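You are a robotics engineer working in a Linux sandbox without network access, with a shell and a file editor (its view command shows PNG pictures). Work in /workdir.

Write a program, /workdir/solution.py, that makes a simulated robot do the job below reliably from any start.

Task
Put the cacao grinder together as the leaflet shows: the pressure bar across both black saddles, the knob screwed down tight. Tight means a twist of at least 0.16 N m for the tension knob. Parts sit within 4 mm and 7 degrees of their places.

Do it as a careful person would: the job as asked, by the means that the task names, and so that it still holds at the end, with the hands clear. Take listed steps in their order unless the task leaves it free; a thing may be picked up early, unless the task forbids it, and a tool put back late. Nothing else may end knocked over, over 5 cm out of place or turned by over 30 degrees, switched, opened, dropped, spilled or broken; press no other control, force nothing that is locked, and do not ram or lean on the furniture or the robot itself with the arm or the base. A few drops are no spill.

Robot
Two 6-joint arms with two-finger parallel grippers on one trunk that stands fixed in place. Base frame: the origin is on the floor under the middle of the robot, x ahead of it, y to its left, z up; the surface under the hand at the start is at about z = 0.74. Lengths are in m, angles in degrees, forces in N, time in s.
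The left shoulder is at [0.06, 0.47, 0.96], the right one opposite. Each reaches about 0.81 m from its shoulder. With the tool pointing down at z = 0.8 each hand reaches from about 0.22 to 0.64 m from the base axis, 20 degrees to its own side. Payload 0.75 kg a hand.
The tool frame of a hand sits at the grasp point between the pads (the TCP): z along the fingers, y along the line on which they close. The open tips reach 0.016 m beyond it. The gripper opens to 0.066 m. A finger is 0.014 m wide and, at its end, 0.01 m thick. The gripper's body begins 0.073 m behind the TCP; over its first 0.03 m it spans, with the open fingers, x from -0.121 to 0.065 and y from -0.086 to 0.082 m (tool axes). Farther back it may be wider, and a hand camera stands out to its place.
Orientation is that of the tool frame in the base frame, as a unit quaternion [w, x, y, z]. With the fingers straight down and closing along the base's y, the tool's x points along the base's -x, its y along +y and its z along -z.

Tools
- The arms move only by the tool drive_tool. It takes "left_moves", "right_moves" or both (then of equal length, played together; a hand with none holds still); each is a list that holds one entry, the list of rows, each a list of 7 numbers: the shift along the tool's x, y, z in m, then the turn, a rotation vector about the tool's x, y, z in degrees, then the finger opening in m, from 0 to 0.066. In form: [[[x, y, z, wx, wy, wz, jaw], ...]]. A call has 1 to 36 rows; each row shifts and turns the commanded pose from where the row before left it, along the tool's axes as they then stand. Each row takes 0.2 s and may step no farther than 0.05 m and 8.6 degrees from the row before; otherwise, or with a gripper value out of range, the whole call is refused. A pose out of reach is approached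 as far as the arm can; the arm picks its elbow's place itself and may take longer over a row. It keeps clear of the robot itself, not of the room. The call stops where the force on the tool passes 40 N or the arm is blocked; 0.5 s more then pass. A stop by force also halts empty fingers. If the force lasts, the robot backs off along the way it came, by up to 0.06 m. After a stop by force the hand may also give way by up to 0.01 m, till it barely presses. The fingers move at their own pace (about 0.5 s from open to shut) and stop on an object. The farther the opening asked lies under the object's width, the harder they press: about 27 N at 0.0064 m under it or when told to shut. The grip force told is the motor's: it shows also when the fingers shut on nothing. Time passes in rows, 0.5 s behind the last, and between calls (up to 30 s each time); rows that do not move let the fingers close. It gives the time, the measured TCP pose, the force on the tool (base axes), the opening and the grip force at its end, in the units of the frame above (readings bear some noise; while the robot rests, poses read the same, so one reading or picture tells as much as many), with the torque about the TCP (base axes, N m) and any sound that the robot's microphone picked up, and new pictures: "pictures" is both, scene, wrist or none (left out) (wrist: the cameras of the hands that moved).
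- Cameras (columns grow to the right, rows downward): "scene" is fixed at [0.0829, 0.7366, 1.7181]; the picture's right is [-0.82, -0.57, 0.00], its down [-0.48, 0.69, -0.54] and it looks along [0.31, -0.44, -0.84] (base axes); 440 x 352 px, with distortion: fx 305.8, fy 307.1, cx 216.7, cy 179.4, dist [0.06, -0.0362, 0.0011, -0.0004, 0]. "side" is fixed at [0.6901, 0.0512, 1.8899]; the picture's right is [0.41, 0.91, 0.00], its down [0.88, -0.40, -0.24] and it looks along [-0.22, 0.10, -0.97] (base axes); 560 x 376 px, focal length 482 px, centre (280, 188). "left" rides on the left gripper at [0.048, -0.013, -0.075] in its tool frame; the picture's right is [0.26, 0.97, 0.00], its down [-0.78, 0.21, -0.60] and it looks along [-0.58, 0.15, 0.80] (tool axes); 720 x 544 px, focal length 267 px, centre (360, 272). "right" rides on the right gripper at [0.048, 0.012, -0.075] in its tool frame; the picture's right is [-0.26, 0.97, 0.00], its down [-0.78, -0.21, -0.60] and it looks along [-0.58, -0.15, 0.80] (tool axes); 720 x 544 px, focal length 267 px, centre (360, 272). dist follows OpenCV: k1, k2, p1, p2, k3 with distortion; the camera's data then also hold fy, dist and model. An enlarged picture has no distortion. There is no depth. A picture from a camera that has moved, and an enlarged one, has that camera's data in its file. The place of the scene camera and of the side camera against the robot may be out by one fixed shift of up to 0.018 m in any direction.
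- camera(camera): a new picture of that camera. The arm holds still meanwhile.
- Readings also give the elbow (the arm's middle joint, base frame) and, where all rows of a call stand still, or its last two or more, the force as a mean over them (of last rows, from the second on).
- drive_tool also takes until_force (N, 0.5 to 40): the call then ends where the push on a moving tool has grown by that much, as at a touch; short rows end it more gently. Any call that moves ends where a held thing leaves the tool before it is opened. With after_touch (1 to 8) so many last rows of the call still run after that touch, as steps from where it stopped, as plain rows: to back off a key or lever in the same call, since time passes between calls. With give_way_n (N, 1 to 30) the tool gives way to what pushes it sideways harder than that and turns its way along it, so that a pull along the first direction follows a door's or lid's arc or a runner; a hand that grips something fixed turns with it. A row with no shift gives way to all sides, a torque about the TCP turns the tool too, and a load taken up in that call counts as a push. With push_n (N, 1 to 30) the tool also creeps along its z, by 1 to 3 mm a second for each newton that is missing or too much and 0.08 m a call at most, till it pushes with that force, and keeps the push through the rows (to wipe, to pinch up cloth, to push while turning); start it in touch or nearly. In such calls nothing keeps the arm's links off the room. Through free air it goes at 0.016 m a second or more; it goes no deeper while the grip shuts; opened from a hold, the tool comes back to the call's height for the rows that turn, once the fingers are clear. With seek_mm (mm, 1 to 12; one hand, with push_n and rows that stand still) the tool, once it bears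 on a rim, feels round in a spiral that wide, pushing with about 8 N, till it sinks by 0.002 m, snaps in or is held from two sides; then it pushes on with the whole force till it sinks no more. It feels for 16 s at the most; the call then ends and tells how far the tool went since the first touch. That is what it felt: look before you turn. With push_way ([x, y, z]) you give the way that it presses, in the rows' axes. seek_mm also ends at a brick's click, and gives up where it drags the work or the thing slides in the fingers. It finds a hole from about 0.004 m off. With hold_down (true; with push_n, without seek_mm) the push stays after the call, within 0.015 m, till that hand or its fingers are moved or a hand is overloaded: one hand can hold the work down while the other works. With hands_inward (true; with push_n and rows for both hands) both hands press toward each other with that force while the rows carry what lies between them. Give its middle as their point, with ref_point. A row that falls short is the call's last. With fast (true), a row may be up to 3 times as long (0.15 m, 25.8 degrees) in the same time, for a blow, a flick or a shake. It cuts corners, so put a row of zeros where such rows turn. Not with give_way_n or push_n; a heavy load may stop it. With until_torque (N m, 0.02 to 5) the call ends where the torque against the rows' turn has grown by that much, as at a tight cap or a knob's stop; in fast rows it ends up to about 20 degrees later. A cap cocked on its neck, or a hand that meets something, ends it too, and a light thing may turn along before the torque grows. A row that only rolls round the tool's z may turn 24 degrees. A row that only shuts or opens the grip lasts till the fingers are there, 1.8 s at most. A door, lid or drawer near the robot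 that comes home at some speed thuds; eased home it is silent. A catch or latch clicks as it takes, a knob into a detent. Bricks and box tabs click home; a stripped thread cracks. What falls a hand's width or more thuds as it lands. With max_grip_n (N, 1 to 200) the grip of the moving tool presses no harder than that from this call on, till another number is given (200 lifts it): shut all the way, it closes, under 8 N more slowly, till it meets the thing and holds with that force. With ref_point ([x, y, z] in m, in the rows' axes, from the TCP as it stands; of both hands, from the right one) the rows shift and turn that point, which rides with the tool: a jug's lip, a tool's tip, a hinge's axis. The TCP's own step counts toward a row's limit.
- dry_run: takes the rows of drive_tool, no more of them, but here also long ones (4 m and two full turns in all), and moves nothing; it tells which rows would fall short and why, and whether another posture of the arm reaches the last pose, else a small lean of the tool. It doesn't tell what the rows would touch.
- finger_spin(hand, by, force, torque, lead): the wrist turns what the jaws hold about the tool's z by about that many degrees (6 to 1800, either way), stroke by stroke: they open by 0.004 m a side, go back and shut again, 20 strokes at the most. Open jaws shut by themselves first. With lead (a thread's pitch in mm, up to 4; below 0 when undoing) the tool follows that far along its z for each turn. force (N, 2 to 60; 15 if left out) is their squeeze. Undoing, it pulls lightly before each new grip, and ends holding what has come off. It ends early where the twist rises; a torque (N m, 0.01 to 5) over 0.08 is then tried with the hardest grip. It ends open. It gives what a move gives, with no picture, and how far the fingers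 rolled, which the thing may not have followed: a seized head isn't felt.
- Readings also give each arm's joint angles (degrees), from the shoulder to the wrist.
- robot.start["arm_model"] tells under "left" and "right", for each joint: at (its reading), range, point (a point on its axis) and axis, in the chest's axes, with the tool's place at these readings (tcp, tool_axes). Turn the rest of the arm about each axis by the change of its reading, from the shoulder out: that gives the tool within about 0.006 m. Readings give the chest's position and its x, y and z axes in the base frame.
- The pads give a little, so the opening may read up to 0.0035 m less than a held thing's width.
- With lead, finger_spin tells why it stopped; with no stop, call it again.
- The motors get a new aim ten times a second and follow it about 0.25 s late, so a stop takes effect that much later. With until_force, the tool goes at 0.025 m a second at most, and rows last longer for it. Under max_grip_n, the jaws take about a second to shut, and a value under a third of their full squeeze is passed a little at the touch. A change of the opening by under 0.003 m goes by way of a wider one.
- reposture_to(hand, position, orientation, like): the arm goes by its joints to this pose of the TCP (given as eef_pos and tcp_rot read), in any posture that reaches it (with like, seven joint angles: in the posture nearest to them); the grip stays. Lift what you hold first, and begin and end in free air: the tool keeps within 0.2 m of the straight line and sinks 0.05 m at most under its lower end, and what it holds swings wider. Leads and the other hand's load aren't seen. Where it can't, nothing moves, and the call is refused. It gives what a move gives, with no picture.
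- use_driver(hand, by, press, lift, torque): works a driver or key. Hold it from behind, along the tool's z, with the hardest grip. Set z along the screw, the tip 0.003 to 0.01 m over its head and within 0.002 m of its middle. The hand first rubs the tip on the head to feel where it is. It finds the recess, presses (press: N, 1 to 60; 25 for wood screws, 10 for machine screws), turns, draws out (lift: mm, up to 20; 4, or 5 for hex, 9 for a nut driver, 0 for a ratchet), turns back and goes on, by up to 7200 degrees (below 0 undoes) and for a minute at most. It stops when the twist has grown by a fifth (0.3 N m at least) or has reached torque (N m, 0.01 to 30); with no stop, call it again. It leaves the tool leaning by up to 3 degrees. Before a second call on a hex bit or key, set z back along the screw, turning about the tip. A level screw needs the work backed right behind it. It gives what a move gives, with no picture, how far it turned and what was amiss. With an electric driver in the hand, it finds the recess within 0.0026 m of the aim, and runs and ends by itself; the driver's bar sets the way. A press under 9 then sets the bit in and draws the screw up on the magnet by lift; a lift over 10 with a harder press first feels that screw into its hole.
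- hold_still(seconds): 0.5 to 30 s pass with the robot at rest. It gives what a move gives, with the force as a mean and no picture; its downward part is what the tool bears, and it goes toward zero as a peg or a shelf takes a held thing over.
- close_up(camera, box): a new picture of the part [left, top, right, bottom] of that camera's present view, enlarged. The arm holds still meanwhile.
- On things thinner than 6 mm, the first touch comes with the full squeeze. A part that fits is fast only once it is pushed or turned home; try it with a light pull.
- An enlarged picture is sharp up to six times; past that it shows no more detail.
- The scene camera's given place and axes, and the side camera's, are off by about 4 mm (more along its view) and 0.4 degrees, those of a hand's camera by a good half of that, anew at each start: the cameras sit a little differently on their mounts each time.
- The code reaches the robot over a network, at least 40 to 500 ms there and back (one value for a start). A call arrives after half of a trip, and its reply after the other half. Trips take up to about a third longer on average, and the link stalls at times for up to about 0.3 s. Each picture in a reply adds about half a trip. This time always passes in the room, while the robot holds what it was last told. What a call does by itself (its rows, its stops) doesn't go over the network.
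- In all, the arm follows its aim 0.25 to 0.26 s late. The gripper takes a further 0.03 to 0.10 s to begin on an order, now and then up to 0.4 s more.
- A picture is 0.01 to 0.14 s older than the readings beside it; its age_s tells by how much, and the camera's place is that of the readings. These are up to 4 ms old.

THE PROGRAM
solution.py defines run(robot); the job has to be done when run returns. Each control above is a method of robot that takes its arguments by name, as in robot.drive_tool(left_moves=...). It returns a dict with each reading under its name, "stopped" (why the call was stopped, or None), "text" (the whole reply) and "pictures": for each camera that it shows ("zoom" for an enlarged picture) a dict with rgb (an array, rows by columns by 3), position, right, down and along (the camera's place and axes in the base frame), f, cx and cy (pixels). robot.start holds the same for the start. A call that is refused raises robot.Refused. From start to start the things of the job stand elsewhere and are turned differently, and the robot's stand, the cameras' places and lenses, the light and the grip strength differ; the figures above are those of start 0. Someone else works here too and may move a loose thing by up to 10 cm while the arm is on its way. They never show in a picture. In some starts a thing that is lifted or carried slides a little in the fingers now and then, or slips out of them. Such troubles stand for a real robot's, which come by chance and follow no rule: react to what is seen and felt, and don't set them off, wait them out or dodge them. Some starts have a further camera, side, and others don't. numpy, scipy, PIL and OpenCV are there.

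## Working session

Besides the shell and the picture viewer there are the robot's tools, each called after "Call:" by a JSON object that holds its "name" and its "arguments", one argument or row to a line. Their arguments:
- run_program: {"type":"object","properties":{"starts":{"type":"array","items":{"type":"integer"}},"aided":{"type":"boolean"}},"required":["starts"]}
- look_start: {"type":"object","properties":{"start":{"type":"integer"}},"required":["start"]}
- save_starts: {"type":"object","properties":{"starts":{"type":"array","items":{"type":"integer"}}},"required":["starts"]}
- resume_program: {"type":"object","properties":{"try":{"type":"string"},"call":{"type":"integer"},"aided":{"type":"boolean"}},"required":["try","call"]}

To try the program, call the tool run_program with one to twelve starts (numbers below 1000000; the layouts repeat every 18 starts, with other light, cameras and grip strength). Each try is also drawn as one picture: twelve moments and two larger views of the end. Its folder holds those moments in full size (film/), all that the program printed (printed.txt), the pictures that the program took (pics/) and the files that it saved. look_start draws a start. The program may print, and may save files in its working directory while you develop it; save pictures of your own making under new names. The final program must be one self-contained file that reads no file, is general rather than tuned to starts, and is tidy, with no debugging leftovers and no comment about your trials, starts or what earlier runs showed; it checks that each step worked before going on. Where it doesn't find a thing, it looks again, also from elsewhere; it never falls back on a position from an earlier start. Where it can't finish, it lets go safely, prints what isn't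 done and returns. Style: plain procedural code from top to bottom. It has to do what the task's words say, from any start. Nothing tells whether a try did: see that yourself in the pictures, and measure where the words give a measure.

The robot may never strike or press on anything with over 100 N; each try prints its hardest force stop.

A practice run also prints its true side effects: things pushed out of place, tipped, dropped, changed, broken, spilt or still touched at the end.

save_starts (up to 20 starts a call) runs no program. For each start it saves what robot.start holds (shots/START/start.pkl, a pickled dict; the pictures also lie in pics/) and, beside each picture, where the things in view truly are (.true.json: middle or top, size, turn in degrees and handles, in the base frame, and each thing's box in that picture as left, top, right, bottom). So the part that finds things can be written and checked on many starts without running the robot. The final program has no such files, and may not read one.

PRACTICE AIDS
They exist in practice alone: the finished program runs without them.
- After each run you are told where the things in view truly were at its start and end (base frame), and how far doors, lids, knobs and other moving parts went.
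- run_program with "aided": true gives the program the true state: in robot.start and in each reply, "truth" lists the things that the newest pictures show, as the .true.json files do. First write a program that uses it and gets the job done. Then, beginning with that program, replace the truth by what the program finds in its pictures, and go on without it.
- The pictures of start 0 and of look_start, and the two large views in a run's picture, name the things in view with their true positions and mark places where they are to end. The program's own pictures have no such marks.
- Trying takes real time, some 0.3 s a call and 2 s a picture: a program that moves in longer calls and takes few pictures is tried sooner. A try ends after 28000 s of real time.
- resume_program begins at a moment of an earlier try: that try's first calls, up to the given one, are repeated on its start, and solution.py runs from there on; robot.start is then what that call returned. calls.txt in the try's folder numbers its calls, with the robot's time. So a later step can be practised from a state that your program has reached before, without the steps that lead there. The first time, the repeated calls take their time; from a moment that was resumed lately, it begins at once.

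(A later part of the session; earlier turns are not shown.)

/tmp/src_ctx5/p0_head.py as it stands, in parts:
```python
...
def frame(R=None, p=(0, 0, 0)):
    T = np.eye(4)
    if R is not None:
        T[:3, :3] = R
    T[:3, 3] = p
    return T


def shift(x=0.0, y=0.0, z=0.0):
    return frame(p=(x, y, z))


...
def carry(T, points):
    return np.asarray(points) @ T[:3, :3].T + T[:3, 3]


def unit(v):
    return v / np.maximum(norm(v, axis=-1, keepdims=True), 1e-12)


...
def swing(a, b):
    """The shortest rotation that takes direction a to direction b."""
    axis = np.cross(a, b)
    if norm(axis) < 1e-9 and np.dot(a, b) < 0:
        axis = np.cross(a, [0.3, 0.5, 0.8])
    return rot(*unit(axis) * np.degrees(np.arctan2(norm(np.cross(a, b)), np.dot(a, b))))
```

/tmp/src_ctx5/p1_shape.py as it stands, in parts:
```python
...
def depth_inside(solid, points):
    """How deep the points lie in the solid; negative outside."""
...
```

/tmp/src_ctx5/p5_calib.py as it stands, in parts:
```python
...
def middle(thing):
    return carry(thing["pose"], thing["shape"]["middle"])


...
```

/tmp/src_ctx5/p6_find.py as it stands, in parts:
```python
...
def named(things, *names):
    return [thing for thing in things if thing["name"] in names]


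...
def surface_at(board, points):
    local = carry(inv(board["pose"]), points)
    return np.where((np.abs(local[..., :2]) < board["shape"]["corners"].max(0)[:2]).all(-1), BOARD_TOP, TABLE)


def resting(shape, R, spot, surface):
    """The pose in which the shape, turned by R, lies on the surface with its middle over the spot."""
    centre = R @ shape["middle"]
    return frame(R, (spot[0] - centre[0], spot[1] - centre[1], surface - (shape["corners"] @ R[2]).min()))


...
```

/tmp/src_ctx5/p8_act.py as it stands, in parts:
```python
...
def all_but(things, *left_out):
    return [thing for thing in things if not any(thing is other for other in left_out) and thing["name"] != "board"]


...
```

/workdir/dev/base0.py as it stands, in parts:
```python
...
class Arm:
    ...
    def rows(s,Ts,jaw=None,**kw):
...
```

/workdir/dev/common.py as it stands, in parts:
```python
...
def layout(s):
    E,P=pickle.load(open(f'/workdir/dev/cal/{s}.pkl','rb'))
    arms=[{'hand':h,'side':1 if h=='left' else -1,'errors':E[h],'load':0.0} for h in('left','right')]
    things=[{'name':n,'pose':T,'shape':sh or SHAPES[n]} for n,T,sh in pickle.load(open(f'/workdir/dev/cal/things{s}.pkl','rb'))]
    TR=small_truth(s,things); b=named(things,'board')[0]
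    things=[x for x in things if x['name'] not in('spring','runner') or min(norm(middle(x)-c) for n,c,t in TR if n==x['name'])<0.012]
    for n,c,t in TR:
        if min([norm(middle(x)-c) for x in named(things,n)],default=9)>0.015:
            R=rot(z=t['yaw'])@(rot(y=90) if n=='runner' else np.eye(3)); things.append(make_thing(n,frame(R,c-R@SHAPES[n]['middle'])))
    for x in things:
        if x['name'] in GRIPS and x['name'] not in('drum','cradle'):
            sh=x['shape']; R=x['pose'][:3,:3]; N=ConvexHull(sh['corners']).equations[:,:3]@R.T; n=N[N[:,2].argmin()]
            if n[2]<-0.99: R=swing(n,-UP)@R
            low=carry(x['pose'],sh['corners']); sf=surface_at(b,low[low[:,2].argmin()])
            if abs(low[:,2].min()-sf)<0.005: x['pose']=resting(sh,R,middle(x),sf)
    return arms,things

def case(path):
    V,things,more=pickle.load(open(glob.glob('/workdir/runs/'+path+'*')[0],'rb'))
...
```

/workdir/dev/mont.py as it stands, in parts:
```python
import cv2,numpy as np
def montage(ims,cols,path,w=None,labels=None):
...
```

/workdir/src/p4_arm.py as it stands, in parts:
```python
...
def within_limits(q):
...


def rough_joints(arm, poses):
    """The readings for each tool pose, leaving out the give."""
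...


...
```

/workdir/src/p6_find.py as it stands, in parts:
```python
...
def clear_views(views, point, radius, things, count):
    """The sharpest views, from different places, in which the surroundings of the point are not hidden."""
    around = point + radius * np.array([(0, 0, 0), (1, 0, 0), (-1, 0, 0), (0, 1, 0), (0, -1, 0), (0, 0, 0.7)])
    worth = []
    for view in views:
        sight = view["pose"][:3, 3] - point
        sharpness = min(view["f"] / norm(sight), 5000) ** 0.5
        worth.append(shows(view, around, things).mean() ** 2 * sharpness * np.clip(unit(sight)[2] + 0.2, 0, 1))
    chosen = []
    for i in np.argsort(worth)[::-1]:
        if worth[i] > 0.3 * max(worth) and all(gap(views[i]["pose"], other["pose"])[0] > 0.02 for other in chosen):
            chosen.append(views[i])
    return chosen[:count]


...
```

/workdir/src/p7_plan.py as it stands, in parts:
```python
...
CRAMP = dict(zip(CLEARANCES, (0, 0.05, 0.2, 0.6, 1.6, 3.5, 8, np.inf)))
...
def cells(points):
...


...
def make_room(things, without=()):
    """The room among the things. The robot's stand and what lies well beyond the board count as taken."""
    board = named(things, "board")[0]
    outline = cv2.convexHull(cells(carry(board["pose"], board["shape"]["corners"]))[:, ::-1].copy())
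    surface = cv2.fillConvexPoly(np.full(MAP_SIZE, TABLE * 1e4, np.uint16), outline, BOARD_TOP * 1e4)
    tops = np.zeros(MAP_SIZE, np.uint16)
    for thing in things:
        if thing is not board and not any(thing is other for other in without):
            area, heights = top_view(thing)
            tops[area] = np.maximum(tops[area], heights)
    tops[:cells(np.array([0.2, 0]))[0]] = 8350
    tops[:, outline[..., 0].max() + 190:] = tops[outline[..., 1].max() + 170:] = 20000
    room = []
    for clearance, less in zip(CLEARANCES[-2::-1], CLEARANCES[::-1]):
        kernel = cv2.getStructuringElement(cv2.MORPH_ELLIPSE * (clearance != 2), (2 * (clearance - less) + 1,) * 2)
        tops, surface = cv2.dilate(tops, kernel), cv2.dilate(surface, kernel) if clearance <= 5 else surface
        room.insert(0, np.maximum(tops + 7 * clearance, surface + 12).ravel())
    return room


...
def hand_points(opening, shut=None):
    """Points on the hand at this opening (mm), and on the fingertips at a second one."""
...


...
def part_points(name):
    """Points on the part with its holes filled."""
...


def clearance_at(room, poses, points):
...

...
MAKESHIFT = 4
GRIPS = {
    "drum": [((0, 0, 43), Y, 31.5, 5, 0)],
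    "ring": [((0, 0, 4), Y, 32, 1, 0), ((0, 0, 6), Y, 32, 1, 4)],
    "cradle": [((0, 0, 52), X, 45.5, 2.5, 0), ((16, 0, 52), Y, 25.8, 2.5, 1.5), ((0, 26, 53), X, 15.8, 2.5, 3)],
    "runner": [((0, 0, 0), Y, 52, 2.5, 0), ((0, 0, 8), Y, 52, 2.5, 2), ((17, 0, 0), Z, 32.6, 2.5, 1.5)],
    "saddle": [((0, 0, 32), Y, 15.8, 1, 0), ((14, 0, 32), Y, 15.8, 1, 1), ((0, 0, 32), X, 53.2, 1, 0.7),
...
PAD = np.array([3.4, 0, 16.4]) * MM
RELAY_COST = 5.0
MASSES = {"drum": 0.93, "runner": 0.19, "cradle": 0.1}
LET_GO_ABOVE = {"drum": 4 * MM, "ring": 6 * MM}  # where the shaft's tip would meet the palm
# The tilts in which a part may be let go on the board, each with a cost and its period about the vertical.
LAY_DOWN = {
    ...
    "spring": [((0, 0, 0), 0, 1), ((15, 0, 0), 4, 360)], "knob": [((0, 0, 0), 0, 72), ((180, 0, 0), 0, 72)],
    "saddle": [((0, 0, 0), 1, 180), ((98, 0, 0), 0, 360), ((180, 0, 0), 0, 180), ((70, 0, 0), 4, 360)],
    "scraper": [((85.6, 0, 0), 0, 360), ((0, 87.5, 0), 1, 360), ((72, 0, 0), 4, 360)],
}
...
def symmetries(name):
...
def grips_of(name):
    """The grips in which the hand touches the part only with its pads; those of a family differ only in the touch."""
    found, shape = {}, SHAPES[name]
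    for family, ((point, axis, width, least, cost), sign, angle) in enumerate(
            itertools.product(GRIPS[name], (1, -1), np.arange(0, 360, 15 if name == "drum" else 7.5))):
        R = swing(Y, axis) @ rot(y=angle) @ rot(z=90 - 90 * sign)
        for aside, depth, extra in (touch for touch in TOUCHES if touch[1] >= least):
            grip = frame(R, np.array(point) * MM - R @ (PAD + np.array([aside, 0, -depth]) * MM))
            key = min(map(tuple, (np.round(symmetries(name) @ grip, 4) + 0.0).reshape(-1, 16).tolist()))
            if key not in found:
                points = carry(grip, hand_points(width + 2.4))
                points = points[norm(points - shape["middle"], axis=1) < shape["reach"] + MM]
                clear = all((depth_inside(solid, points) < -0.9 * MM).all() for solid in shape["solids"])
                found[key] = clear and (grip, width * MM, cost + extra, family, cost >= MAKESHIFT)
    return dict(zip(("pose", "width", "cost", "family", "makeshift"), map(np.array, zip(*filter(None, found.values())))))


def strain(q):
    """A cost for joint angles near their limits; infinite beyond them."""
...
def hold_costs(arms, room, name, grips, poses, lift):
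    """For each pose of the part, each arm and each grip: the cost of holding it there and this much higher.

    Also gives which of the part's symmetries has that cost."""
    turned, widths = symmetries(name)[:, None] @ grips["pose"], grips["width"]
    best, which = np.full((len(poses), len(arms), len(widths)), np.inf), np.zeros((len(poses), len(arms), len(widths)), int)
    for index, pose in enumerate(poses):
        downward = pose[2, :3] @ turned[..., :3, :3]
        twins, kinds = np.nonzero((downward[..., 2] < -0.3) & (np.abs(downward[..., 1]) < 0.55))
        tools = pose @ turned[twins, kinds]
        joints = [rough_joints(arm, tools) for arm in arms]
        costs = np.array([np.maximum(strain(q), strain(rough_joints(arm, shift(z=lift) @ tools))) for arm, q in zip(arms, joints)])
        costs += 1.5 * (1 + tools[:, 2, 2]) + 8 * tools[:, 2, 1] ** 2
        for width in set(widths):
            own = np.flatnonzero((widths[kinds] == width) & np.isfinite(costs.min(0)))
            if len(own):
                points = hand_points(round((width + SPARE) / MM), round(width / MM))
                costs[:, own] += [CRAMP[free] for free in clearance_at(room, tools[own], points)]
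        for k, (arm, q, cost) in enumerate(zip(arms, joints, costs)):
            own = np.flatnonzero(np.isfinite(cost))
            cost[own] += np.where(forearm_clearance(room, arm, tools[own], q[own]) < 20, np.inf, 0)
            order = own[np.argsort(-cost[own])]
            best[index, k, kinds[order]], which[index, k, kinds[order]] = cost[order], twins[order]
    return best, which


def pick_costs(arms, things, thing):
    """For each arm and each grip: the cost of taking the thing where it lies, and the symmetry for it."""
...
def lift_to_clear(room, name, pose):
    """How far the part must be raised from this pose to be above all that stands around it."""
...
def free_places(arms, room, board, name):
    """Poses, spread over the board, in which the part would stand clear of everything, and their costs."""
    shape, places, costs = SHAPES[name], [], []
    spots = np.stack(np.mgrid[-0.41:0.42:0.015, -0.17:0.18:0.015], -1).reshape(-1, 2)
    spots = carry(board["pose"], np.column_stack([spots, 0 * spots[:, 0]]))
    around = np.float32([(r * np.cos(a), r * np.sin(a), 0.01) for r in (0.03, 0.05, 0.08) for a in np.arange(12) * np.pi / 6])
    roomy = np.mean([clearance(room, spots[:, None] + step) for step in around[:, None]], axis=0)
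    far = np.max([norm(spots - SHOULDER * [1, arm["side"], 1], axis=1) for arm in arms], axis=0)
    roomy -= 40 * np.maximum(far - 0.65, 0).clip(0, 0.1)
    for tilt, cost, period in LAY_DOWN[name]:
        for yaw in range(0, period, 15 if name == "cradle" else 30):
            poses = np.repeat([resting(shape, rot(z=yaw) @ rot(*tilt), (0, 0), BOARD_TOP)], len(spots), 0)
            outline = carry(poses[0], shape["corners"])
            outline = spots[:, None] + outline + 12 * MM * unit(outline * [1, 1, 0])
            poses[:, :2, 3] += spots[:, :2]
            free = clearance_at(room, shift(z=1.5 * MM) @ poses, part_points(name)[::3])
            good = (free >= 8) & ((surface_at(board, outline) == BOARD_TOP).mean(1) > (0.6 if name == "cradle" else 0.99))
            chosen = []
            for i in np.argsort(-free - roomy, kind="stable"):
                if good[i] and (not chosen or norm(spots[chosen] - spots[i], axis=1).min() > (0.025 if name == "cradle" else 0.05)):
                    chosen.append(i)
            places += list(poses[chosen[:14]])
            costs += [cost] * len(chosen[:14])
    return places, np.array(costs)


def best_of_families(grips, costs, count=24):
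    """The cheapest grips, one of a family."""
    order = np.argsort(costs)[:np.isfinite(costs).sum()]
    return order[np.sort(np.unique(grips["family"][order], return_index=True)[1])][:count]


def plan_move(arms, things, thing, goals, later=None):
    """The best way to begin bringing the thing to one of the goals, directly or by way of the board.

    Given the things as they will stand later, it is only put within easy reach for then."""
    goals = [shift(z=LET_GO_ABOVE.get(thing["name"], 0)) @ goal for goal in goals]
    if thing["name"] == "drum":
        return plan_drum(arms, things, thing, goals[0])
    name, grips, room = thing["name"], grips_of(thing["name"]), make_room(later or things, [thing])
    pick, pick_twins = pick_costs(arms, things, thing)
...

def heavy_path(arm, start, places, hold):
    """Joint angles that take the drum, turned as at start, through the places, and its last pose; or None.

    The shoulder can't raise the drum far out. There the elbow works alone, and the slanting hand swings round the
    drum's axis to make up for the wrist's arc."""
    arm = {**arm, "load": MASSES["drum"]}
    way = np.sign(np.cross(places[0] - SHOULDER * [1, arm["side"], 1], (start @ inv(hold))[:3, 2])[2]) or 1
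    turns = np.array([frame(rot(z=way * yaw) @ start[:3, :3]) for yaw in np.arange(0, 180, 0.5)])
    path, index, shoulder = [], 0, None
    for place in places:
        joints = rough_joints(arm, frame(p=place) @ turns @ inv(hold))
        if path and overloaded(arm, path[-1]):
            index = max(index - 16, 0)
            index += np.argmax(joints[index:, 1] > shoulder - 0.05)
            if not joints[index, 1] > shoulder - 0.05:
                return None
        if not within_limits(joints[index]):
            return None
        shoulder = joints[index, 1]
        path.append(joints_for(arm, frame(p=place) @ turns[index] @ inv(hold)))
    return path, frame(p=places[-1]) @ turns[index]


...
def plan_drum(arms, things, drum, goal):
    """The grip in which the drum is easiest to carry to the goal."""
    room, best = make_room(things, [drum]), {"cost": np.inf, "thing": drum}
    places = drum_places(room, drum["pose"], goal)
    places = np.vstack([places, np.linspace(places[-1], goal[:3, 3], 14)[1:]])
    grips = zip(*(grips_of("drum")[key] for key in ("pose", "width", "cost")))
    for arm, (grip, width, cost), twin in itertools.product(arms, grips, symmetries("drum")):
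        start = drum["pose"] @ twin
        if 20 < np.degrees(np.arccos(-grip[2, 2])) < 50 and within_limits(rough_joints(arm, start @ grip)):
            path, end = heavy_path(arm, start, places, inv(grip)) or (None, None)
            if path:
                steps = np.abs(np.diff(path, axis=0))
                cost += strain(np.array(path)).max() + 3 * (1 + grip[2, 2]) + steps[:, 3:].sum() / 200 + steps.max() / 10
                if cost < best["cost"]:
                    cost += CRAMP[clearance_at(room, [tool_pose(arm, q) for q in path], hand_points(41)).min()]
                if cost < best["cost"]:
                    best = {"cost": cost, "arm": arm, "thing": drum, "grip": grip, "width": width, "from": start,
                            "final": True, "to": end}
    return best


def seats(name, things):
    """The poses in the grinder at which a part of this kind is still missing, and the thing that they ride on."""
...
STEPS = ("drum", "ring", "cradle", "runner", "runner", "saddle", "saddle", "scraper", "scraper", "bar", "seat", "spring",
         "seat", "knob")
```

View /tmp/m.png

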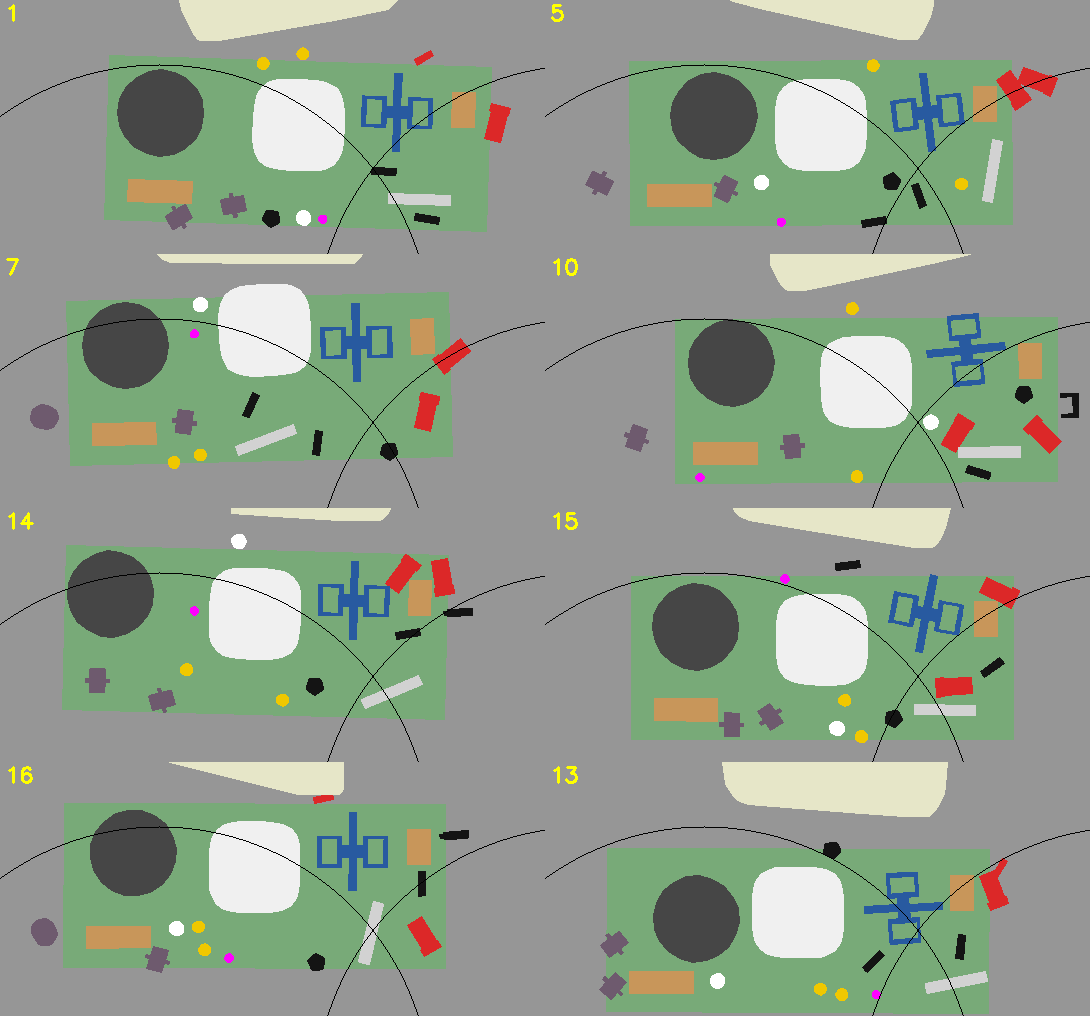

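```bash
cd /workdir; python3 - <<'E'
p='/workdir/src/p7_plan.py'; s=open(p).read()
s=s.replace('''LET_GO_ABOVE = {"drum": 4 * MM, "ring": 6 * MM}  # where the shaft's tip would meet the palm
''','''LET_GO_ABOVE = {"drum": [4 * MM], "ring": [6 * MM], "runner": [0, 8 * MM]}  # where the shaft's tip would meet the palm
''')
s=s.replace('''    "drum": [((0, 0, 43), Y, 31.5, 5, 0)],
''','''    "base": [((0, 0, 85), Y, 17.6, 9, 0)],
    "drum": [((0, 0, 43), Y, 31.5, 5, 0)],
''')
a=s.index('def plan_move'); b=s.index('def heavy_path')
s=s[:a]+'''def seat_costs(arms, things, thing, goals):
    """The poses in which the thing may be let go over the goals, how high each is, and the costs of holding it there."""
    name, grips, room = thing["name"], grips_of(thing["name"]), make_room(things, [thing])
    drops = np.repeat(LET_GO_ABOVE.get(name, [0]), len(goals))
    targets = [shift(z=drop) @ goal for drop, goal in zip(drops, itertools.cycle(goals))]
    costs, twins = hold_costs(arms, room, name, grips, targets, lift_to_clear(room, name, targets[0]) + 0.012)
    costs[..., grips["makeshift"]] = np.inf
    return targets, drops, costs + (drops - drops[0])[:, None, None] / (3 * MM), twins


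def plan_move(arms, things, thing, later=None):
    """The best way to begin bringing the thing to its seat, directly or by way of the board.

    Given the things as they will stand later, it is only put within easy reach for then."""
    goals = seats(thing["name"], later or things)[0]
    if thing["name"] == "drum":
        return plan_drum(arms, things, thing, goals[0])
    name, grips = thing["name"], grips_of(thing["name"])
    pick, pick_twins = pick_costs(arms, things, thing)
    targets, drops, costs, twins = seat_costs(arms, later or things, thing, goals)
    onward = np.zeros(len(drops))
    if (later or (pick + costs).min() > RELAY_COST + 2) and np.isfinite(pick.min()) and np.isfinite(costs.min()):
        used = np.unique(np.concatenate([best_of_families(grips, each) for each in (*pick, *(costs.min(0) + grips["cost"]))]))
        grips, room = {key: column[used] for key, column in grips.items()}, make_room(things + (later or []), [thing])
        places, lay = free_places(arms, room, named(things, "board")[0], name)
        more, more_twins = hold_costs(arms, room, name, grips, places, 0.03)
        pick, pick_twins, targets = pick[:, used], pick_twins[:, used], targets + places
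        costs, twins = np.vstack([costs[..., used], more]), np.vstack([twins[..., used], more_twins])
        onward = np.r_[onward, np.full(len(places), np.inf)]
        for _ in range(3):
            again = (more + (costs + onward[:, None, None]).min(0) + grips["cost"]).min((1, 2), initial=np.inf)
            onward[len(drops):] = RELAY_COST + lay + np.where(lay < MAKESHIFT, again, again.min(initial=np.inf) + RELAY_COST)
        onward[:len(drops)] = np.inf if later else 0
    total = pick + costs + onward[:, None, None]
    target, k, kind = np.unravel_index(total.argmin(), total.shape)
    return {"cost": total.min(), "arm": arms[k], "thing": thing, "grip": grips["pose"][kind], "width": grips["width"][kind],
            "from": thing["pose"] @ symmetries(name)[pick_twins[k, kind]], "final": target < len(drops),
            "to": targets[target] @ symmetries(name)[twins[target, k, kind]], "drop": drops[target] if target < len(drops) else 0}


'''+s[b:]
s=s.replace('''    room, best = make_room(things, [drum]), {"cost": np.inf, "thing": drum}
''','''    room, best, drop = make_room(things, [drum]), {"cost": np.inf, "thing": drum}, LET_GO_ABOVE["drum"][0]
    goal = shift(z=drop) @ goal
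''').replace('''"final": True, "to": end}''','''"final": True, "to": end, "drop": drop}''')
s=s.replace('''np.arange(0, 360, 15 if name == "drum" else 7.5)''','''np.arange(0, 360, 15 if name == "drum" else 7.5)''')
s+='''

def loose(things, *names):
    return [thing for thing in named(things, *(names or STEPS)) if not thing.get("seated")]


def foreseen(things, name):
    """The things as they will stand when the first part of this kind is due."""
    for step in STEPS[:STEPS.index(name)]:
        for part in loose(things, step)[:1]:
            seated = {**part, "pose": seats(step, things)[0][0], "seated": True}
            things = [seated if thing is part else thing for thing in things]
    return things


def plan_fetch(arms, things):
    """The move for a part that is much easier to get at now than when it is due, or None."""
    for thing in loose(things, "ring", *STEPS[3:]):
        later = foreseen(things, thing["name"])
        then = pick_costs(arms, later, thing)[0].min()
        if then > RELAY_COST + 3 and pick_costs(arms, things, thing)[0].min() < min(then - 3, 30):
            plan = plan_move(arms, things, thing, later)
            if np.isfinite(plan["cost"]):
                return plan
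    return None


def hardship(arms, things, parts):
    """How hard it is to get at these parts and to reach the runners' seats."""
    later, runner = foreseen(things, "runner"), loose(things, "runner")[0]
    costs = [seat_costs(arms, later, runner, [goal])[2].min() for goal in seats("runner", later)[0]]
    costs += [min(pick_costs(arms, each, part)[0].min() for each in (things, foreseen(things, part["name"]))) for part in parts]
    return np.minimum(costs, 40).sum()


def plan_pull(arms, things):
    """Where to pull the base, if it bars the way to parts behind it or stands too far out; else None.

    Gives the things as they will then stand, those that are in the way, and the tool's pose on the shaft."""
    base, arm = named(things, "base")[0], arms[0]
    near = [part for part in loose(things, "ring", *STEPS[3:]) if norm(middle(part) - middle(base)) < 0.27]
    parts = [part for part in near if pick_costs(arms, things, part)[0].min() > 9]
    best, room = (hardship(arms, things, parts), None), make_room(things, [base])
    tools = (base["pose"] @ symmetries("base")[:, None] @ grips_of("base")["pose"]).reshape(-1, 4, 4)
    tools = tools[(tools[:, 2, 2] < -0.4) & np.isfinite(strain(rough_joints(arm, tools)))]
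    for distance, heading in itertools.product((0.045, 0.065, 0.085), range(120, 211, 15)):
        if best[0] < 10 + 100 * distance:
            break
        way = rot(z=heading) @ X * distance
        steps = np.array([frame(p=share * way) for share in (0.25, 0.5, 0.75, 1)])
        hit = [thing for thing in all_but(things, base) if norm(middle(thing) - middle(base)) < 0.33 and
               clearance_at(make_room(named(things, "board") + [thing]), steps @ base["pose"], part_points("base")).min() < 3]
        if len(loose(hit, "ring", *STEPS[3:])) == len(hit):
            pulls = np.array([strain(rough_joints(arm, step @ tools)) + [CRAMP[free] for free in clearance_at(
                room, step @ tools, hand_points(36))] for step in (np.eye(4), shift(z=0.04), steps[-1])]).max(0)
            pulls += 4 * (tools[:, :3, 1] @ unit(way)) ** 2 + 4 * np.maximum(tools[:, 2, 2] + 0.6, 0)
            later = [{**base, "pose": steps[-1] @ base["pose"]} if thing is base else thing for thing in things]
            cost = 10 + 100 * distance + 6 * len(hit) + pulls.min()
            if cost < best[0]:
                best = min(best, (cost + hardship(arms, later, parts), (later, hit, tools[pulls.argmin()])), key=lambda pair: pair[0])
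    return best[1]
'''
open(p,'w').write(s)
E
cat > dev/g1.py <<'E'
from common import *
def tilt(T): return round(np.degrees(np.arccos(min(1,-T[2,2]))))*(1 if T[2,0]>0 else -1)
def show(p): return f"{p['arm']['hand'][0]}{p['cost']:.0f} {tilt(p['from']@p['grip'])}/{tilt(p['to']@p['grip'])}"
def lay(p,b):
    x=p['thing']; x['pose']=shift(z=-p['drop'])@p['to']
    if not p['final']:
        sh=x['shape']; N=ConvexHull(sh['corners']).equations[:,:3]@x['pose'][:3,:3].T
        if x['name'] in('seat','ring','spring'): N=np.array([x['pose'][:3,2],-x['pose'][:3,2]])
        x['pose']=resting(sh,swing(N[N[:,2].argmin()],-UP)@x['pose'][:3,:3],middle(x),BOARD_TOP)
for s in map(int,sys.argv[1:]):
    arms,things=layout(s); t0=time.time(); L=[]; b=named(things,'board')[0]; base=named(things,'base')[0]
    r=plan_pull(arms,things)
    if r:
        later,hit,tool=r; L.append(f"PULL {((named(later,'base')[0]['pose']-base['pose'])[:2,3]*1000).round()} {tilt(tool)} q{rough_joints(arms[0],tool).round()}")
        for x in hit:
            p=plan_move(arms,things,x,foreseen(later,x['name'])); L.append('CLEAR '+x['name']+' '+show(p)); lay(p,b)
        base['pose']=named(later,'base')[0]['pose']
    t1=time.time()-t0
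    for k in range(5):
        p=plan_fetch(arms,things)
        if not p: break
        L.append('FETCH '+p['thing']['name']+' '+show(p)); lay(p,b)
    t2=time.time()-t0
    for name in STEPS:
        for k in range(5):
            p=min((plan_move(arms,things,x) for x in loose(things,name)),key=lambda p:p['cost'])
            x=p['thing']
            if not np.isfinite(p['cost']): L.append(f'{name} FAIL@{(middle(x)*1000).round()}'); x['pose']=seats(name,things)[0][0]; break
            if p['cost']>4 or k: L.append(f"{name[:3] if k==0 else '>'} {show(p)}")
            lay(p,b)
            if p['final']: break
        x['seated']=True
    print(s,f'{t1:.0f}/{t2:.0f}/{time.time()-t0:.0f}s',' '.join(L),flush=True)
E
python3 - <<'E'
p='/workdir/dev/common.py'; s=open(p).read()
s=s.replace('''            if abs(low[:,2].min()-sf)<0.005: x['pose']=resting(sh,R,middle(x),sf)
''','''            if abs(low[:,2].min()-sf)<0.005: x['pose']=resting(sh,R,middle(x),sf)
            if x['name']=='bar': x['pose']=resting(sh,swing(R[:,2],UP*np.sign(R[2,2]))@R,middle(x),surface_at(b,middle(x)))
            low=carry(x['pose'],sh['corners']); x['pose']=shift(z=max(0,(surface_at(b,low)-low[:,2]).max()))@x['pose']
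''')
open(p,'w').write(s)
E
cd dev; python3 g1.py 0 1 2 3 4 5 6 7 8 > /tmp/a.txt 2>&1 & python3 g1.py 9 10 11 12 13 14 15 16 17 > /tmp/b.txt 2>&1; wait; cat /tmp/a.txt /tmp/b.txt
```

```text
0 2/6/27s sad r7 0/0 > l1 0/0 scr r12 -39/-41 > l3 41/-45
1 9/11/28s cra r6 30/30 > l1 7/7 scr r6 -23/68 scr r10 -45/41 > l3 -41/45 sea l9 -52/-52 seat FAIL@[682. 154. 744.]
2 2/4/25s sad r8 -34/-52 > l1 0/0 scr r8 -11/-11 > l3 -41/45 scr r8 3/3 > l3 41/-45 sea l4 30/30
3 2/8/26s FETCH seat l21 13/25 cra r7 -60/-60 run l7 -56/15 sad r8 -45/-45 > l1 0/0 scr r12 -60/28 > l3 -50/38 sea l5 -45/-45
4 2/4/26s sad r8 -37/-38 > l1 -8/-7 scr l8 -4/-4 > l3 -41/45 scr r15 7/7 > l3 -41/45 bar l5 30/30
5 7/9/28s cra l5 -37/-37 scr r8 11/11 > l3 -41/45 scr r8 17/3 > l3 -41/45 bar r8 0/0 > l2 0/0 seat FAIL@[655.  98. 758.]
6 2/4/26s sad r7 0/0 > l1 15/15 scr l13 -4/-4 > l3 -41/45 scr r19 -49/-53 > l3 -41/45 sea l4 38/37
7 14/16/32s PULL [-63.  17.] 45 q[  29.   40.   85.  -55.   24. -102.] CLEAR saddle l7 0/0 run l9 -35/30 > l4 10/7 scr r8 4/4 > l3 41/-45 scr r15 33/36 > l3 -48/38
8 1/4/21s saddle FAIL@[ 471. -167.  759.] scr r8 -4/-4 > l3 -41/45 scraper FAIL@[625. -60. 759.]
9 2/6/34s cra r6 37/38 > l0 0/0 sad r7 15/15 > l1 0/0 sad r7 15/15 > l1 7/8 scr r8 -3/-3 > l3 -33/53 scr r9 -19/-19 > l3 -33/53
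10 12/14/30s cra r7 15/15 > l1 15/15 run l4 -6/15 sad r9 38/-52 > l1 22/22 scr r8 3/3 > l3 -41/45 bar l5 37/38 seat FAIL@[680. 144. 744.]
11 2/4/18s run l4 -6/-15 scr r16 -28/-28 > l3 -33/52 bar r5 -52/-53 spr l5 37/38
12 2/4/18s scr r9 33/33 > l3 41/-45
13 2/6/25s FETCH knob l6 15/15 scr r8 -15/-3 > l3 -41/45 scr r10 45/-41 > l3 -41/45
14 8/10/23s ring FAIL@[726. 294. 744.] sad l4 -52/-52 sad r7 -3/15 > l1 7/7 scraper FAIL@[654. -66. 759.] scraper FAIL@[ 648. -153.  759.]
15 11/14/29s sad l5 -45/-45 saddle FAIL@[673. 154. 759.] scr r8 18/18 > l3 -41/45
16 8/10/28s run l6 28/-38 > l0 -6/0 sad r7 -38/-38 > l1 0/0 sad r10 36/30 > l1 -8/-8 scr r8 -3/-3 > l3 -41/45 scraper FAIL@[719. 109. 779.]
17 1/4/23s cra r7 -45/-45 > l0 0/0 sad r7 0/0 > l1 7/7 scr r7 -68/-67 scr r8 0/4 > l3 -41/45
```

```bash
cd /workdir; python3 - <<'E'
p='/workdir/src/p7_plan.py'; s=open(p).read()
s=s.replace("costs += 1.5 * (1 + tools[:, 2, 2]) + 8 * tools[:, 2, 1] ** 2","costs += np.interp(tools[:, 2, 2], (-1, -0.69, -0.3), (0, 0.7, 9)) + 8 * tools[:, 2, 1] ** 2")
s=s.replace('''    for family, ((point, axis, width, least, cost), sign, angle) in enumerate(
            itertools.product(GRIPS[name], (1, -1), np.arange(0, 360, 15 if name == "drum" else 7.5))):
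''','''    angles = np.arange(0, 360, 15 if name == "drum" else 7.5)
    for (point, axis, width, least, cost), sign, angle in itertools.product(GRIPS[name], (1, -1), angles):
        family = hash((*axis.round(2) * sign, angle // 15))
''')
s=s.replace('''those of a family differ only in the touch."""''','''those of a family are turned alike."""''')
s=s.replace("def best_of_families(grips, costs, count=24):","def best_of_families(grips, costs, count=40):")
open(p,'w').write(s)
E
cd dev; python3 - <<'E'
from common import *
for s in(1,5,10,15,16):
    arms,things=layout(s); base,arm=named(things,'base')[0],arms[0]; room=make_room(things,[base])
    near = [part for part in loose(things, "ring", *STEPS[3:]) if norm(middle(part) - middle(base)) < 0.27]
    parts = [part for part in near if pick_costs(arms, things, part)[0].min() > 9]
    tools = (base["pose"] @ symmetries("base")[:, None] @ grips_of("base")["pose"]).reshape(-1, 4, 4)
    tools = tools[(tools[:, 2, 2] < -0.4) & np.isfinite(strain(rough_joints(arm, tools)))]
    print(s,[p['name'] for p in parts],hardship(arms,things,parts),len(tools))
    for distance, heading in itertools.product((0.065,0.085), range(150, 211, 30)):
        way = rot(z=heading) @ X * distance
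        steps = np.array([frame(p=share * way) for share in (0.25, 0.5, 0.75, 1)])
        hit = [thing for thing in all_but(things, base) if norm(middle(thing) - middle(base)) < 0.33 and
               clearance_at(make_room(named(things, "board") + [thing]), steps @ base["pose"], part_points("base")).min() < 3]
        pulls = np.array([strain(rough_joints(arm, step @ tools)) + [CRAMP[free] for free in clearance_at(
                room, step @ tools, hand_points(36))] for step in (np.eye(4), shift(z=0.04), steps[-1])]).max(0)
        later = [{**base, "pose": steps[-1] @ base["pose"]} if thing is base else thing for thing in things]
        print('  ',distance,heading,[h['name'] for h in hit],pulls.min().round(1),hardship(arms,later,parts).round(1))
E
```

```text
1 ['seat'] 41.09280664379637 85
   0.065 150 ['drum', 'cradle', 'leaflet', 'knob', 'runner', 'seat', 'bar', 'seat', 'ring', 'scraper', 'saddle', 'spring'] 0.0 40.4
   0.065 180 ['drum', 'cradle', 'leaflet', 'knob', 'runner', 'seat', 'bar', 'seat', 'ring', 'scraper', 'saddle', 'spring'] 0.0 40.4
   0.065 210 ['drum', 'cradle', 'leaflet', 'knob', 'runner', 'seat', 'bar', 'seat', 'ring', 'scraper', 'saddle', 'spring'] 0.0 40.4
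   0.085 150 ['drum', 'cradle', 'leaflet', 'knob', 'runner', 'seat', 'bar', 'seat', 'ring', 'scraper', 'saddle', 'spring'] 0.0 40.4
   0.085 180 ['drum', 'cradle', 'leaflet', 'knob', 'runner', 'seat', 'bar', 'seat', 'ring', 'scraper', 'saddle', 'spring'] 0.0 40.4
   0.085 210 ['drum', 'cradle', 'leaflet', 'knob', 'runner', 'seat', 'bar', 'seat', 'ring', 'scraper', 'saddle', 'spring'] 0.0 40.4
5 ['seat'] 40.4 93
   0.065 150 ['drum', 'cradle', 'leaflet', 'seat', 'knob', 'runner', 'ring', 'saddle', 'saddle', 'spring'] 0.0 5.2
   0.065 180 ['drum', 'cradle', 'leaflet', 'seat', 'knob', 'runner', 'ring', 'saddle', 'saddle', 'spring'] 0.0 5.4
   0.065 210 ['drum', 'cradle', 'leaflet', 'seat', 'knob', 'runner', 'ring', 'saddle', 'saddle', 'spring'] 0.0 40.4
   0.085 150 ['drum', 'cradle', 'leaflet', 'seat', 'knob', 'runner', 'ring', 'saddle', 'saddle', 'spring'] 0.0 3.6
   0.085 180 ['drum', 'cradle', 'leaflet', 'seat', 'knob', 'runner', 'ring', 'saddle', 'saddle', 'spring'] 0.0 4.8
   0.085 210 ['drum', 'cradle', 'leaflet', 'seat', 'knob', 'runner', 'ring', 'saddle', 'saddle', 'spring'] 0.0 5.9
10 ['seat'] 44.08104359575738 80
   0.065 150 ['drum', 'cradle', 'leaflet', 'scraper', 'runner', 'seat', 'bar', 'seat', 'ring', 'saddle'] 0.0 40.4
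   0.065 180 ['drum', 'cradle', 'leaflet', 'scraper', 'runner', 'seat', 'bar', 'seat', 'ring', 'saddle'] 0.0 5.9
   0.065 210 ['drum', 'cradle', 'leaflet', 'scraper', 'runner', 'seat', 'bar', 'seat', 'ring', 'saddle'] 0.0 8.4
   0.085 150 ['drum', 'cradle', 'leaflet', 'scraper', 'runner', 'seat', 'bar', 'seat', 'ring', 'saddle'] 0.0 5.9
   0.085 180 ['drum', 'cradle', 'leaflet', 'scraper', 'runner', 'seat', 'bar', 'seat', 'ring', 'saddle'] 0.0 5.9
   0.085 210 ['drum', 'cradle', 'leaflet', 'scraper', 'runner', 'seat', 'bar', 'seat', 'ring', 'saddle'] 0.0 6.5
15 ['saddle'] 40.400000000000006 94
   0.065 150 ['drum', 'cradle', 'leaflet', 'scraper', 'runner', 'knob', 'runner', 'seat', 'seat', 'bar', 'ring', 'saddle', 'spring'] 0.0 5.4
   0.065 180 ['drum', 'cradle', 'leaflet', 'scraper', 'runner', 'knob', 'runner', 'seat', 'seat', 'bar', 'ring', 'saddle', 'spring'] 0.0 40.4
   0.065 210 ['drum', 'cradle', 'leaflet', 'scraper', 'runner', 'knob', 'runner', 'seat', 'seat', 'bar', 'ring', 'saddle', 'spring'] 0.0 40.4
   0.085 150 ['drum', 'cradle', 'leaflet', 'scraper', 'runner', 'knob', 'runner', 'seat', 'seat', 'bar', 'ring', 'saddle', 'spring'] 0.0 4.5
   0.085 180 ['drum', 'cradle', 'leaflet', 'scraper', 'runner', 'knob', 'runner', 'seat', 'seat', 'bar', 'ring', 'saddle', 'spring'] 0.0 40.4
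   0.085 210 ['drum', 'cradle', 'leaflet', 'scraper', 'runner', 'knob', 'runner', 'seat', 'seat', 'bar', 'ring', 'saddle', 'spring'] 0.0 40.4
16 ['scraper'] 40.40119895457562 88
   0.065 150 ['drum', 'cradle', 'leaflet', 'seat', 'knob', 'seat', 'bar', 'runner', 'ring', 'spring', 'scraper'] 0.0 10.7
   0.065 180 ['drum', 'cradle', 'leaflet', 'seat', 'knob', 'seat', 'bar', 'runner', 'ring', 'spring', 'scraper'] 0.0 40.4
   0.065 210 ['drum', 'cradle', 'leaflet', 'seat', 'knob', 'seat', 'bar', 'runner', 'ring', 'spring', 'scraper'] 0.0 40.4
   0.085 150 ['drum', 'cradle', 'leaflet', 'seat', 'knob', 'seat', 'bar', 'runner', 'ring', 'spring', 'scraper'] 0.0 10.7
   0.085 180 ['drum', 'cradle', 'leaflet', 'seat', 'knob', 'seat', 'bar', 'runner', 'ring', 'spring', 'scraper'] 0.0 40.4
   0.085 210 ['drum', 'cradle', 'leaflet', 'seat', 'knob', 'seat', 'bar', 'runner', 'ring', 'spring', 'scraper'] 0.0 40.4
```

```bash
cd /workdir; python3 - <<'E'
p='/workdir/src/p7_plan.py'; s=open(p).read()
a=s.index('        hit = [thing for thing in all_but(things, base) if norm'); b=s.index('        if len(loose(hit')
s=s[:a]+'''        hit = [thing for thing in all_but(things, base) if any(depth_inside(base["shape"]["solids"][0], carry(
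            inv(step @ base["pose"]) @ thing["pose"], thing["shape"]["edges"][::5, :3])).max() > -5 * MM for step in steps)]
'''+s[b:]
open(p,'w').write(s)
E
cd dev; python3 - <<'E'
from common import *
arms,things=layout(1); x=min(named(things,'seat'),key=lambda t:norm(middle(t)[:2]*1000-(682,154))); b=named(things,'board')[0]
G=grips_of('seat'); tools=(x['pose']@symmetries('seat')[:,None]@G['pose']).reshape(-1,4,4)
ok=(tools[:,2,2]<-0.3)&within_limits(rough_joints(arms[0],tools)); rows=[]
for T in tools[ok]:
    P=hand_points(35,26); W=carry(T,P); L=carry(inv(b['pose']),W); d=np.where(np.abs(L[:,1])<0.181,W[:,2]-BOARD_TOP,W[:,2]-TABLE)*1000; i=d.argmin()
    rows.append((d.min().round(1),(P[i]*1000).round(1).tolist(),(L[i]*1000).round().tolist(),T[:3,2].round(2).tolist(),(carry(T,PAD)-middle(x)).round(4).tolist()))
rows.sort(reverse=True)
for r in rows[:6]: print(r)
E
python3 g1.py 1 5 7 8 > /tmp/a.txt 2>&1 & python3 g1.py 10 14 15 16 > /tmp/b.txt 2>&1; wait; cat /tmp/a.txt /tmp/b.txt
```

```text
(np.float64(1.2), [12.199999809265137, 28.299999237060547, -3.0999999046325684], [24.0, -180.0, 1.0], [0.71, -0.0, -0.71], [0.003, -0.0, 0.0036])
(np.float64(0.6), [11.399999618530273, -26.399999618530273, 1.0], [-27.0, -179.0, 1.0], [0.59, -0.16, -0.79], [0.0031, -0.0008, 0.0032])
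(np.float64(-0.8), [12.199999809265137, 28.299999237060547, -3.0999999046325684], [24.0, -180.0, -1.0], [0.71, -0.0, -0.71], [0.003, -0.0, 0.0016])
(np.float64(-1.4), [11.399999618530273, -26.399999618530273, 1.0], [-27.0, -179.0, -1.0], [0.59, -0.16, -0.79], [0.0031, -0.0008, 0.0012])
(np.float64(-2.2), [12.199999809265137, 28.299999237060547, -3.0999999046325684], [23.0, -178.0, -2.0], [0.71, -0.0, -0.71], [0.0018, -0.0, 0.0002])
(np.float64(-2.7), [10.899999618530273, -25.200000762939453, 3.5999999046325684], [-26.0, -181.0, -3.0], [0.68, -0.18, -0.71], [0.0029, -0.0008, 0.0036])
1 24/31/54s FETCH seat l12 -38/-38 cra r10 30/30 > l4 45/45 scr r8 -10/-4 > l3 -41/45 scr r18 -45/27 > r8 11/11 > l3 -41/45 seat FAIL@[682. 154. 744.]
5 14/18/37s PULL [-65.   0.] -37 q[ 38.  29. 101. -52.  32.  80.] FETCH seat l13 -45/-45 cra r7 37/38 > l1 30/30 scr r8 11/11 > l3 -41/45 scr r9 17/3 > l3 -41/45 bar r8 0/0 > l2 0/0 sea l4 -30/-30
7 8/10/27s PULL [-63.  17.] 45 q[  29.   40.   85.  -55.   24. -102.] CLEAR saddle l7 0/0 run l10 -28/38 > l4 10/7 scr r8 4/4 > l3 -41/45 scr r15 33/36 > l3 -41/45
8 1/3/21s saddle FAIL@[ 471. -167.  759.] scr r8 -4/-4 > l3 -41/45 scraper FAIL@[625. -60. 759.]
10 18/23/44s PULL [-63.  17.] -52 q[ 47.  35. 100. -94.  25. 117.] FETCH seat l14 -38/-38 rin l4 45/45 cra r7 -52/-52 sad r11 -52/38 > l1 7/7 scr r8 3/3 > l3 -41/45 bar l5 -38/-38 sea l4 -30/-30
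14 16/22/34s PULL [-65.   0.] -38 q[ 27.  30.  99. -44.  24.  63.] FETCH ring l10 -38/-38 dru l4 45/45 sad l5 45/45 sad r7 -3/15 > l1 0/0 scraper FAIL@[654. -66. 759.] scraper FAIL@[ 648. -153.  759.]
15 8/10/27s PULL [-32.  56.] 45 q[ 20.  28. 109.  75.  27.  72.] sad l5 -45/-45 sad l12 -38/-38 > l1 0/0 scr l5 -41/45 scr r9 18/18 > l3 -41/45 spr l7 38/38
16 14/19/41s PULL [-22.  39.] 45 q[12. 35. 97. 64. 38. 73.] FETCH scraper l30 -53/36 run l7 38/-30 sad r13 36/30 > l1 -23/-23 sad r16 -38/-38 > l8 -30/-30 > l1 0/0 scr r8 -3/-3 > l3 -41/45 scr l10 34/34 > l3 -41/45
```

```bash
cd /workdir; python3 - <<'E'
p='/workdir/src/p7_plan.py'; s=open(p).read()
s=s.replace('''    outline = cv2.convexHull(cells(carry(board["pose"], board["shape"]["corners"]))[:, ::-1].copy())''','''    corners = board["shape"]["corners"] - 2 * MM * np.sign(board["shape"]["corners"])
    outline = cv2.convexHull(cells(carry(board["pose"], corners))[:, ::-1].copy())''')
s=s.replace('''((0, 87.5, 0), 1, 360), ((72, 0, 0), 4, 360)],''','''((0, 87.5, 0), 1, 360), ((85.6, 0, 0), 4, 360), ((70, 0, 0), 5, 360)],''')
s=s.replace('''            poses = np.repeat([resting(shape, rot(z=yaw) @ rot(*tilt), (0, 0), BOARD_TOP)], len(spots), 0)''','''            height, count = (BOARD_TOP, 14) if cost < MAKESHIFT else (BOARD_TOP + 4 * MM, 5)
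            poses = np.repeat([resting(shape, rot(z=yaw) @ rot(*tilt), (0, 0), height)], len(spots), 0)''').replace("chosen[:14]","chosen[:count]")
open(p,'w').write(s)
E
cd dev; python3 - <<'E'
from common import *
arms,things=layout(8); things=foreseen(things,'saddle'); x=min(named(things,'saddle'),key=lambda t:norm(middle(t)[:2]*1000-(471,-167))); G=grips_of('saddle')
print(x['pose']); c,_=pick_costs(arms,things,x); print(c.min(1))
for i in best_of_families(G,c[1])[:40]: print(G['pose'][i][:3,2].round(2),G['pose'][i][:3,1].round(1),c[1,i].round(1),end=' | ')
sh=x['shape']; N=ConvexHull(sh['corners']).equations[:,:3]; print(np.unique(N.round(2),axis=0))
E
```

```text
[[-0.976  0.216 -0.     0.471]
 [ 0.216  0.976 -0.    -0.167]
 [ 0.    -0.    -1.     0.778]
 [ 0.     0.     0.     1.   ]]
[inf 0.5]
[0. 0. 1.] [0. 1. 0.] 0.5 | [-0.13  0.    0.99] [0. 1. 0.] 0.5 | [0.26 0.   0.97] [0. 1. 0.] 0.6 | [-0.38  0.    0.92] [0. 1. 0.] 0.7 | [0.5  0.   0.87] [0. 1. 0.] 0.8 | [0. 0. 1.] [1. 0. 0.] 1.2 | [-0.    0.13  0.99] [1. 0. 0.] 1.2 | [ 0.   -0.26  0.97] [1. 0. 0.] 1.3 | [-0.    0.38  0.92] [1. 0. 0.] 1.4 | [0. 0. 1.] [-0. -1.  0.] 1.5 | [ 0.   -0.5   0.87] [1. 0. 0.] 1.5 | [-0.13  0.    0.99] [-0. -1. -0.] 1.5 | [0.26 0.   0.97] [-0. -1.  0.] 1.6 | [-0.61  0.    0.79] [0. 1. 0.] 1.7 | [-0.38  0.    0.92] [-0. -1. -0.] 1.7 | [0.5  0.   0.87] [-0. -1.  0.] 1.8 | [-0.    0.61  0.79] [1. 0. 0.] 2.4 | [-0.61  0.    0.79] [-0. -1. -0.] 2.7 | [0.71 0.   0.71] [-0. -1.  0.] 2.9 | [-0.79  0.    0.61] [0. 1. 0.] 3.6 | [-0.    0.79  0.61] [1. 0. 0.] 4.3 | [ 0.   -0.71  0.71] [1. 0. 0.] 4.7 | [[-1.   -0.01  0.  ]
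 [-1.    0.    0.  ]
 [-1.    0.01 -0.  ]
 [-0.   -1.    0.  ]
 [ 0.   -0.99 -0.15]
 [-0.   -0.   -1.  ]
 [-0.   -0.    1.  ]
 [ 0.    0.99 -0.15]
 [ 0.    1.   -0.  ]
 [ 1.   -0.01  0.  ]
 [ 1.    0.    0.  ]
 [ 1.    0.01 -0.  ]]
```

```bash
cd /workdir; sed -i 's/"saddle": \[((0, 0, 0), 1, 180), ((98, 0, 0), 0, 360), ((180, 0, 0), 0, 180), ((70, 0, 0), 4, 360)\]/"saddle": [((0, 0, 0), 0, 180), ((90, 0, 0), 0, 360), ((0, 90, 0), 1, 360), ((70, 0, 0), 4, 360)]/' src/p7_plan.py; cd dev; python3 g1.py 1 8 0 2 3 4 6 > /tmp/a.txt 2>&1 & python3 g1.py 10 16 9 11 12 13 17 > /tmp/b.txt 2>&1; wait; cat /tmp/a.txt /tmp/b.txt
```

```text
1 21/26/45s PULL [-82. -22.] -53 q[ 49.  39.  92. -75.  50. 109.] FETCH seat l25 -45/-45 cra r7 -52/-52 sad r8 7/7 > l3 -38/-38 scr r9 -10/-4 > l3 -41/45
8 1/4/23s sad r13 -45/45 > l3 -45/45 scr r8 -4/-4 > l3 -41/45 scr r31 -50/-50 > r8 -4/-4 > l3 -41/45
0 1/3/23s sad r6 0/0 > l1 0/0 scr r13 -25/-26 > l3 -41/45
2 3/7/32s sad r8 -27/-45 > l1 0/0 scr r9 -18/-18 > l3 -41/45 scr r8 3/3 > l3 41/-45 sea l4 30/30
3 2/8/32s FETCH seat l21 13/25 cra r6 8/7 > l1 -23/-23 run l6 -28/38 > l0 -6/0 sad r8 38/38 > l1 0/0 scr r5 -33/52 scr r19 52/-35 > l4 -50/38 sea l5 -45/-45
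4 2/6/34s sad r8 -37/-38 > l1 -8/-7 scr l8 -4/-4 > l3 -41/45 scr r15 7/7 > l3 -41/45 bar l6 30/30
6 2/4/30s sad r6 0/0 > l1 15/15 scr l13 -4/-4 > l3 -41/45 scr r20 42/46 > l3 -41/45 sea l4 38/37
10 17/22/41s PULL [-65.   0.] 45 q[ 50.  38.  89. -61.  37. -83.] FETCH seat l12 -38/-38 sad r10 -52/38 > l1 7/7 scr r8 3/3 > l3 -41/45 bar l5 -38/-38 sea l6 -38/-38
16 14/20/45s PULL [-22.  39.] 45 q[12. 35. 97. 64. 38. 73.] FETCH scraper l30 -53/34 run l7 38/-30 sad r12 36/30 > l1 -23/-23 sad r14 -38/-38 > l7 -30/-30 > l1 0/0 scr r8 -3/-3 > l3 -41/45 scr l10 34/34 > l3 -41/45
9 2/4/37s cra r6 30/30 > l0 0/0 sad r6 15/15 > l1 0/0 sad r6 15/15 > l1 7/8 scr r9 -3/-3 > l4 -41/45 scr r10 -19/-19 > l4 -41/45
11 2/6/25s run l4 -6/-15 scr r17 -28/-28 > l4 -41/45 bar r5 45/45 spr l5 37/38
12 3/6/26s scr r9 26/26 > l3 41/-45
13 3/7/30s FETCH knob l6 15/15 sad l4 -38/-37 scr r9 -15/-3 > l3 -41/45 scr r10 45/-41 > l3 -41/45
17 2/5/32s cra r7 37/38 > l0 0/0 sad r6 0/0 > l1 7/7 scr r8 0/4 > l3 -41/45 scr r10 45/-41 > l3 -41/45 kno r5 0/0 > l0 0/0
```

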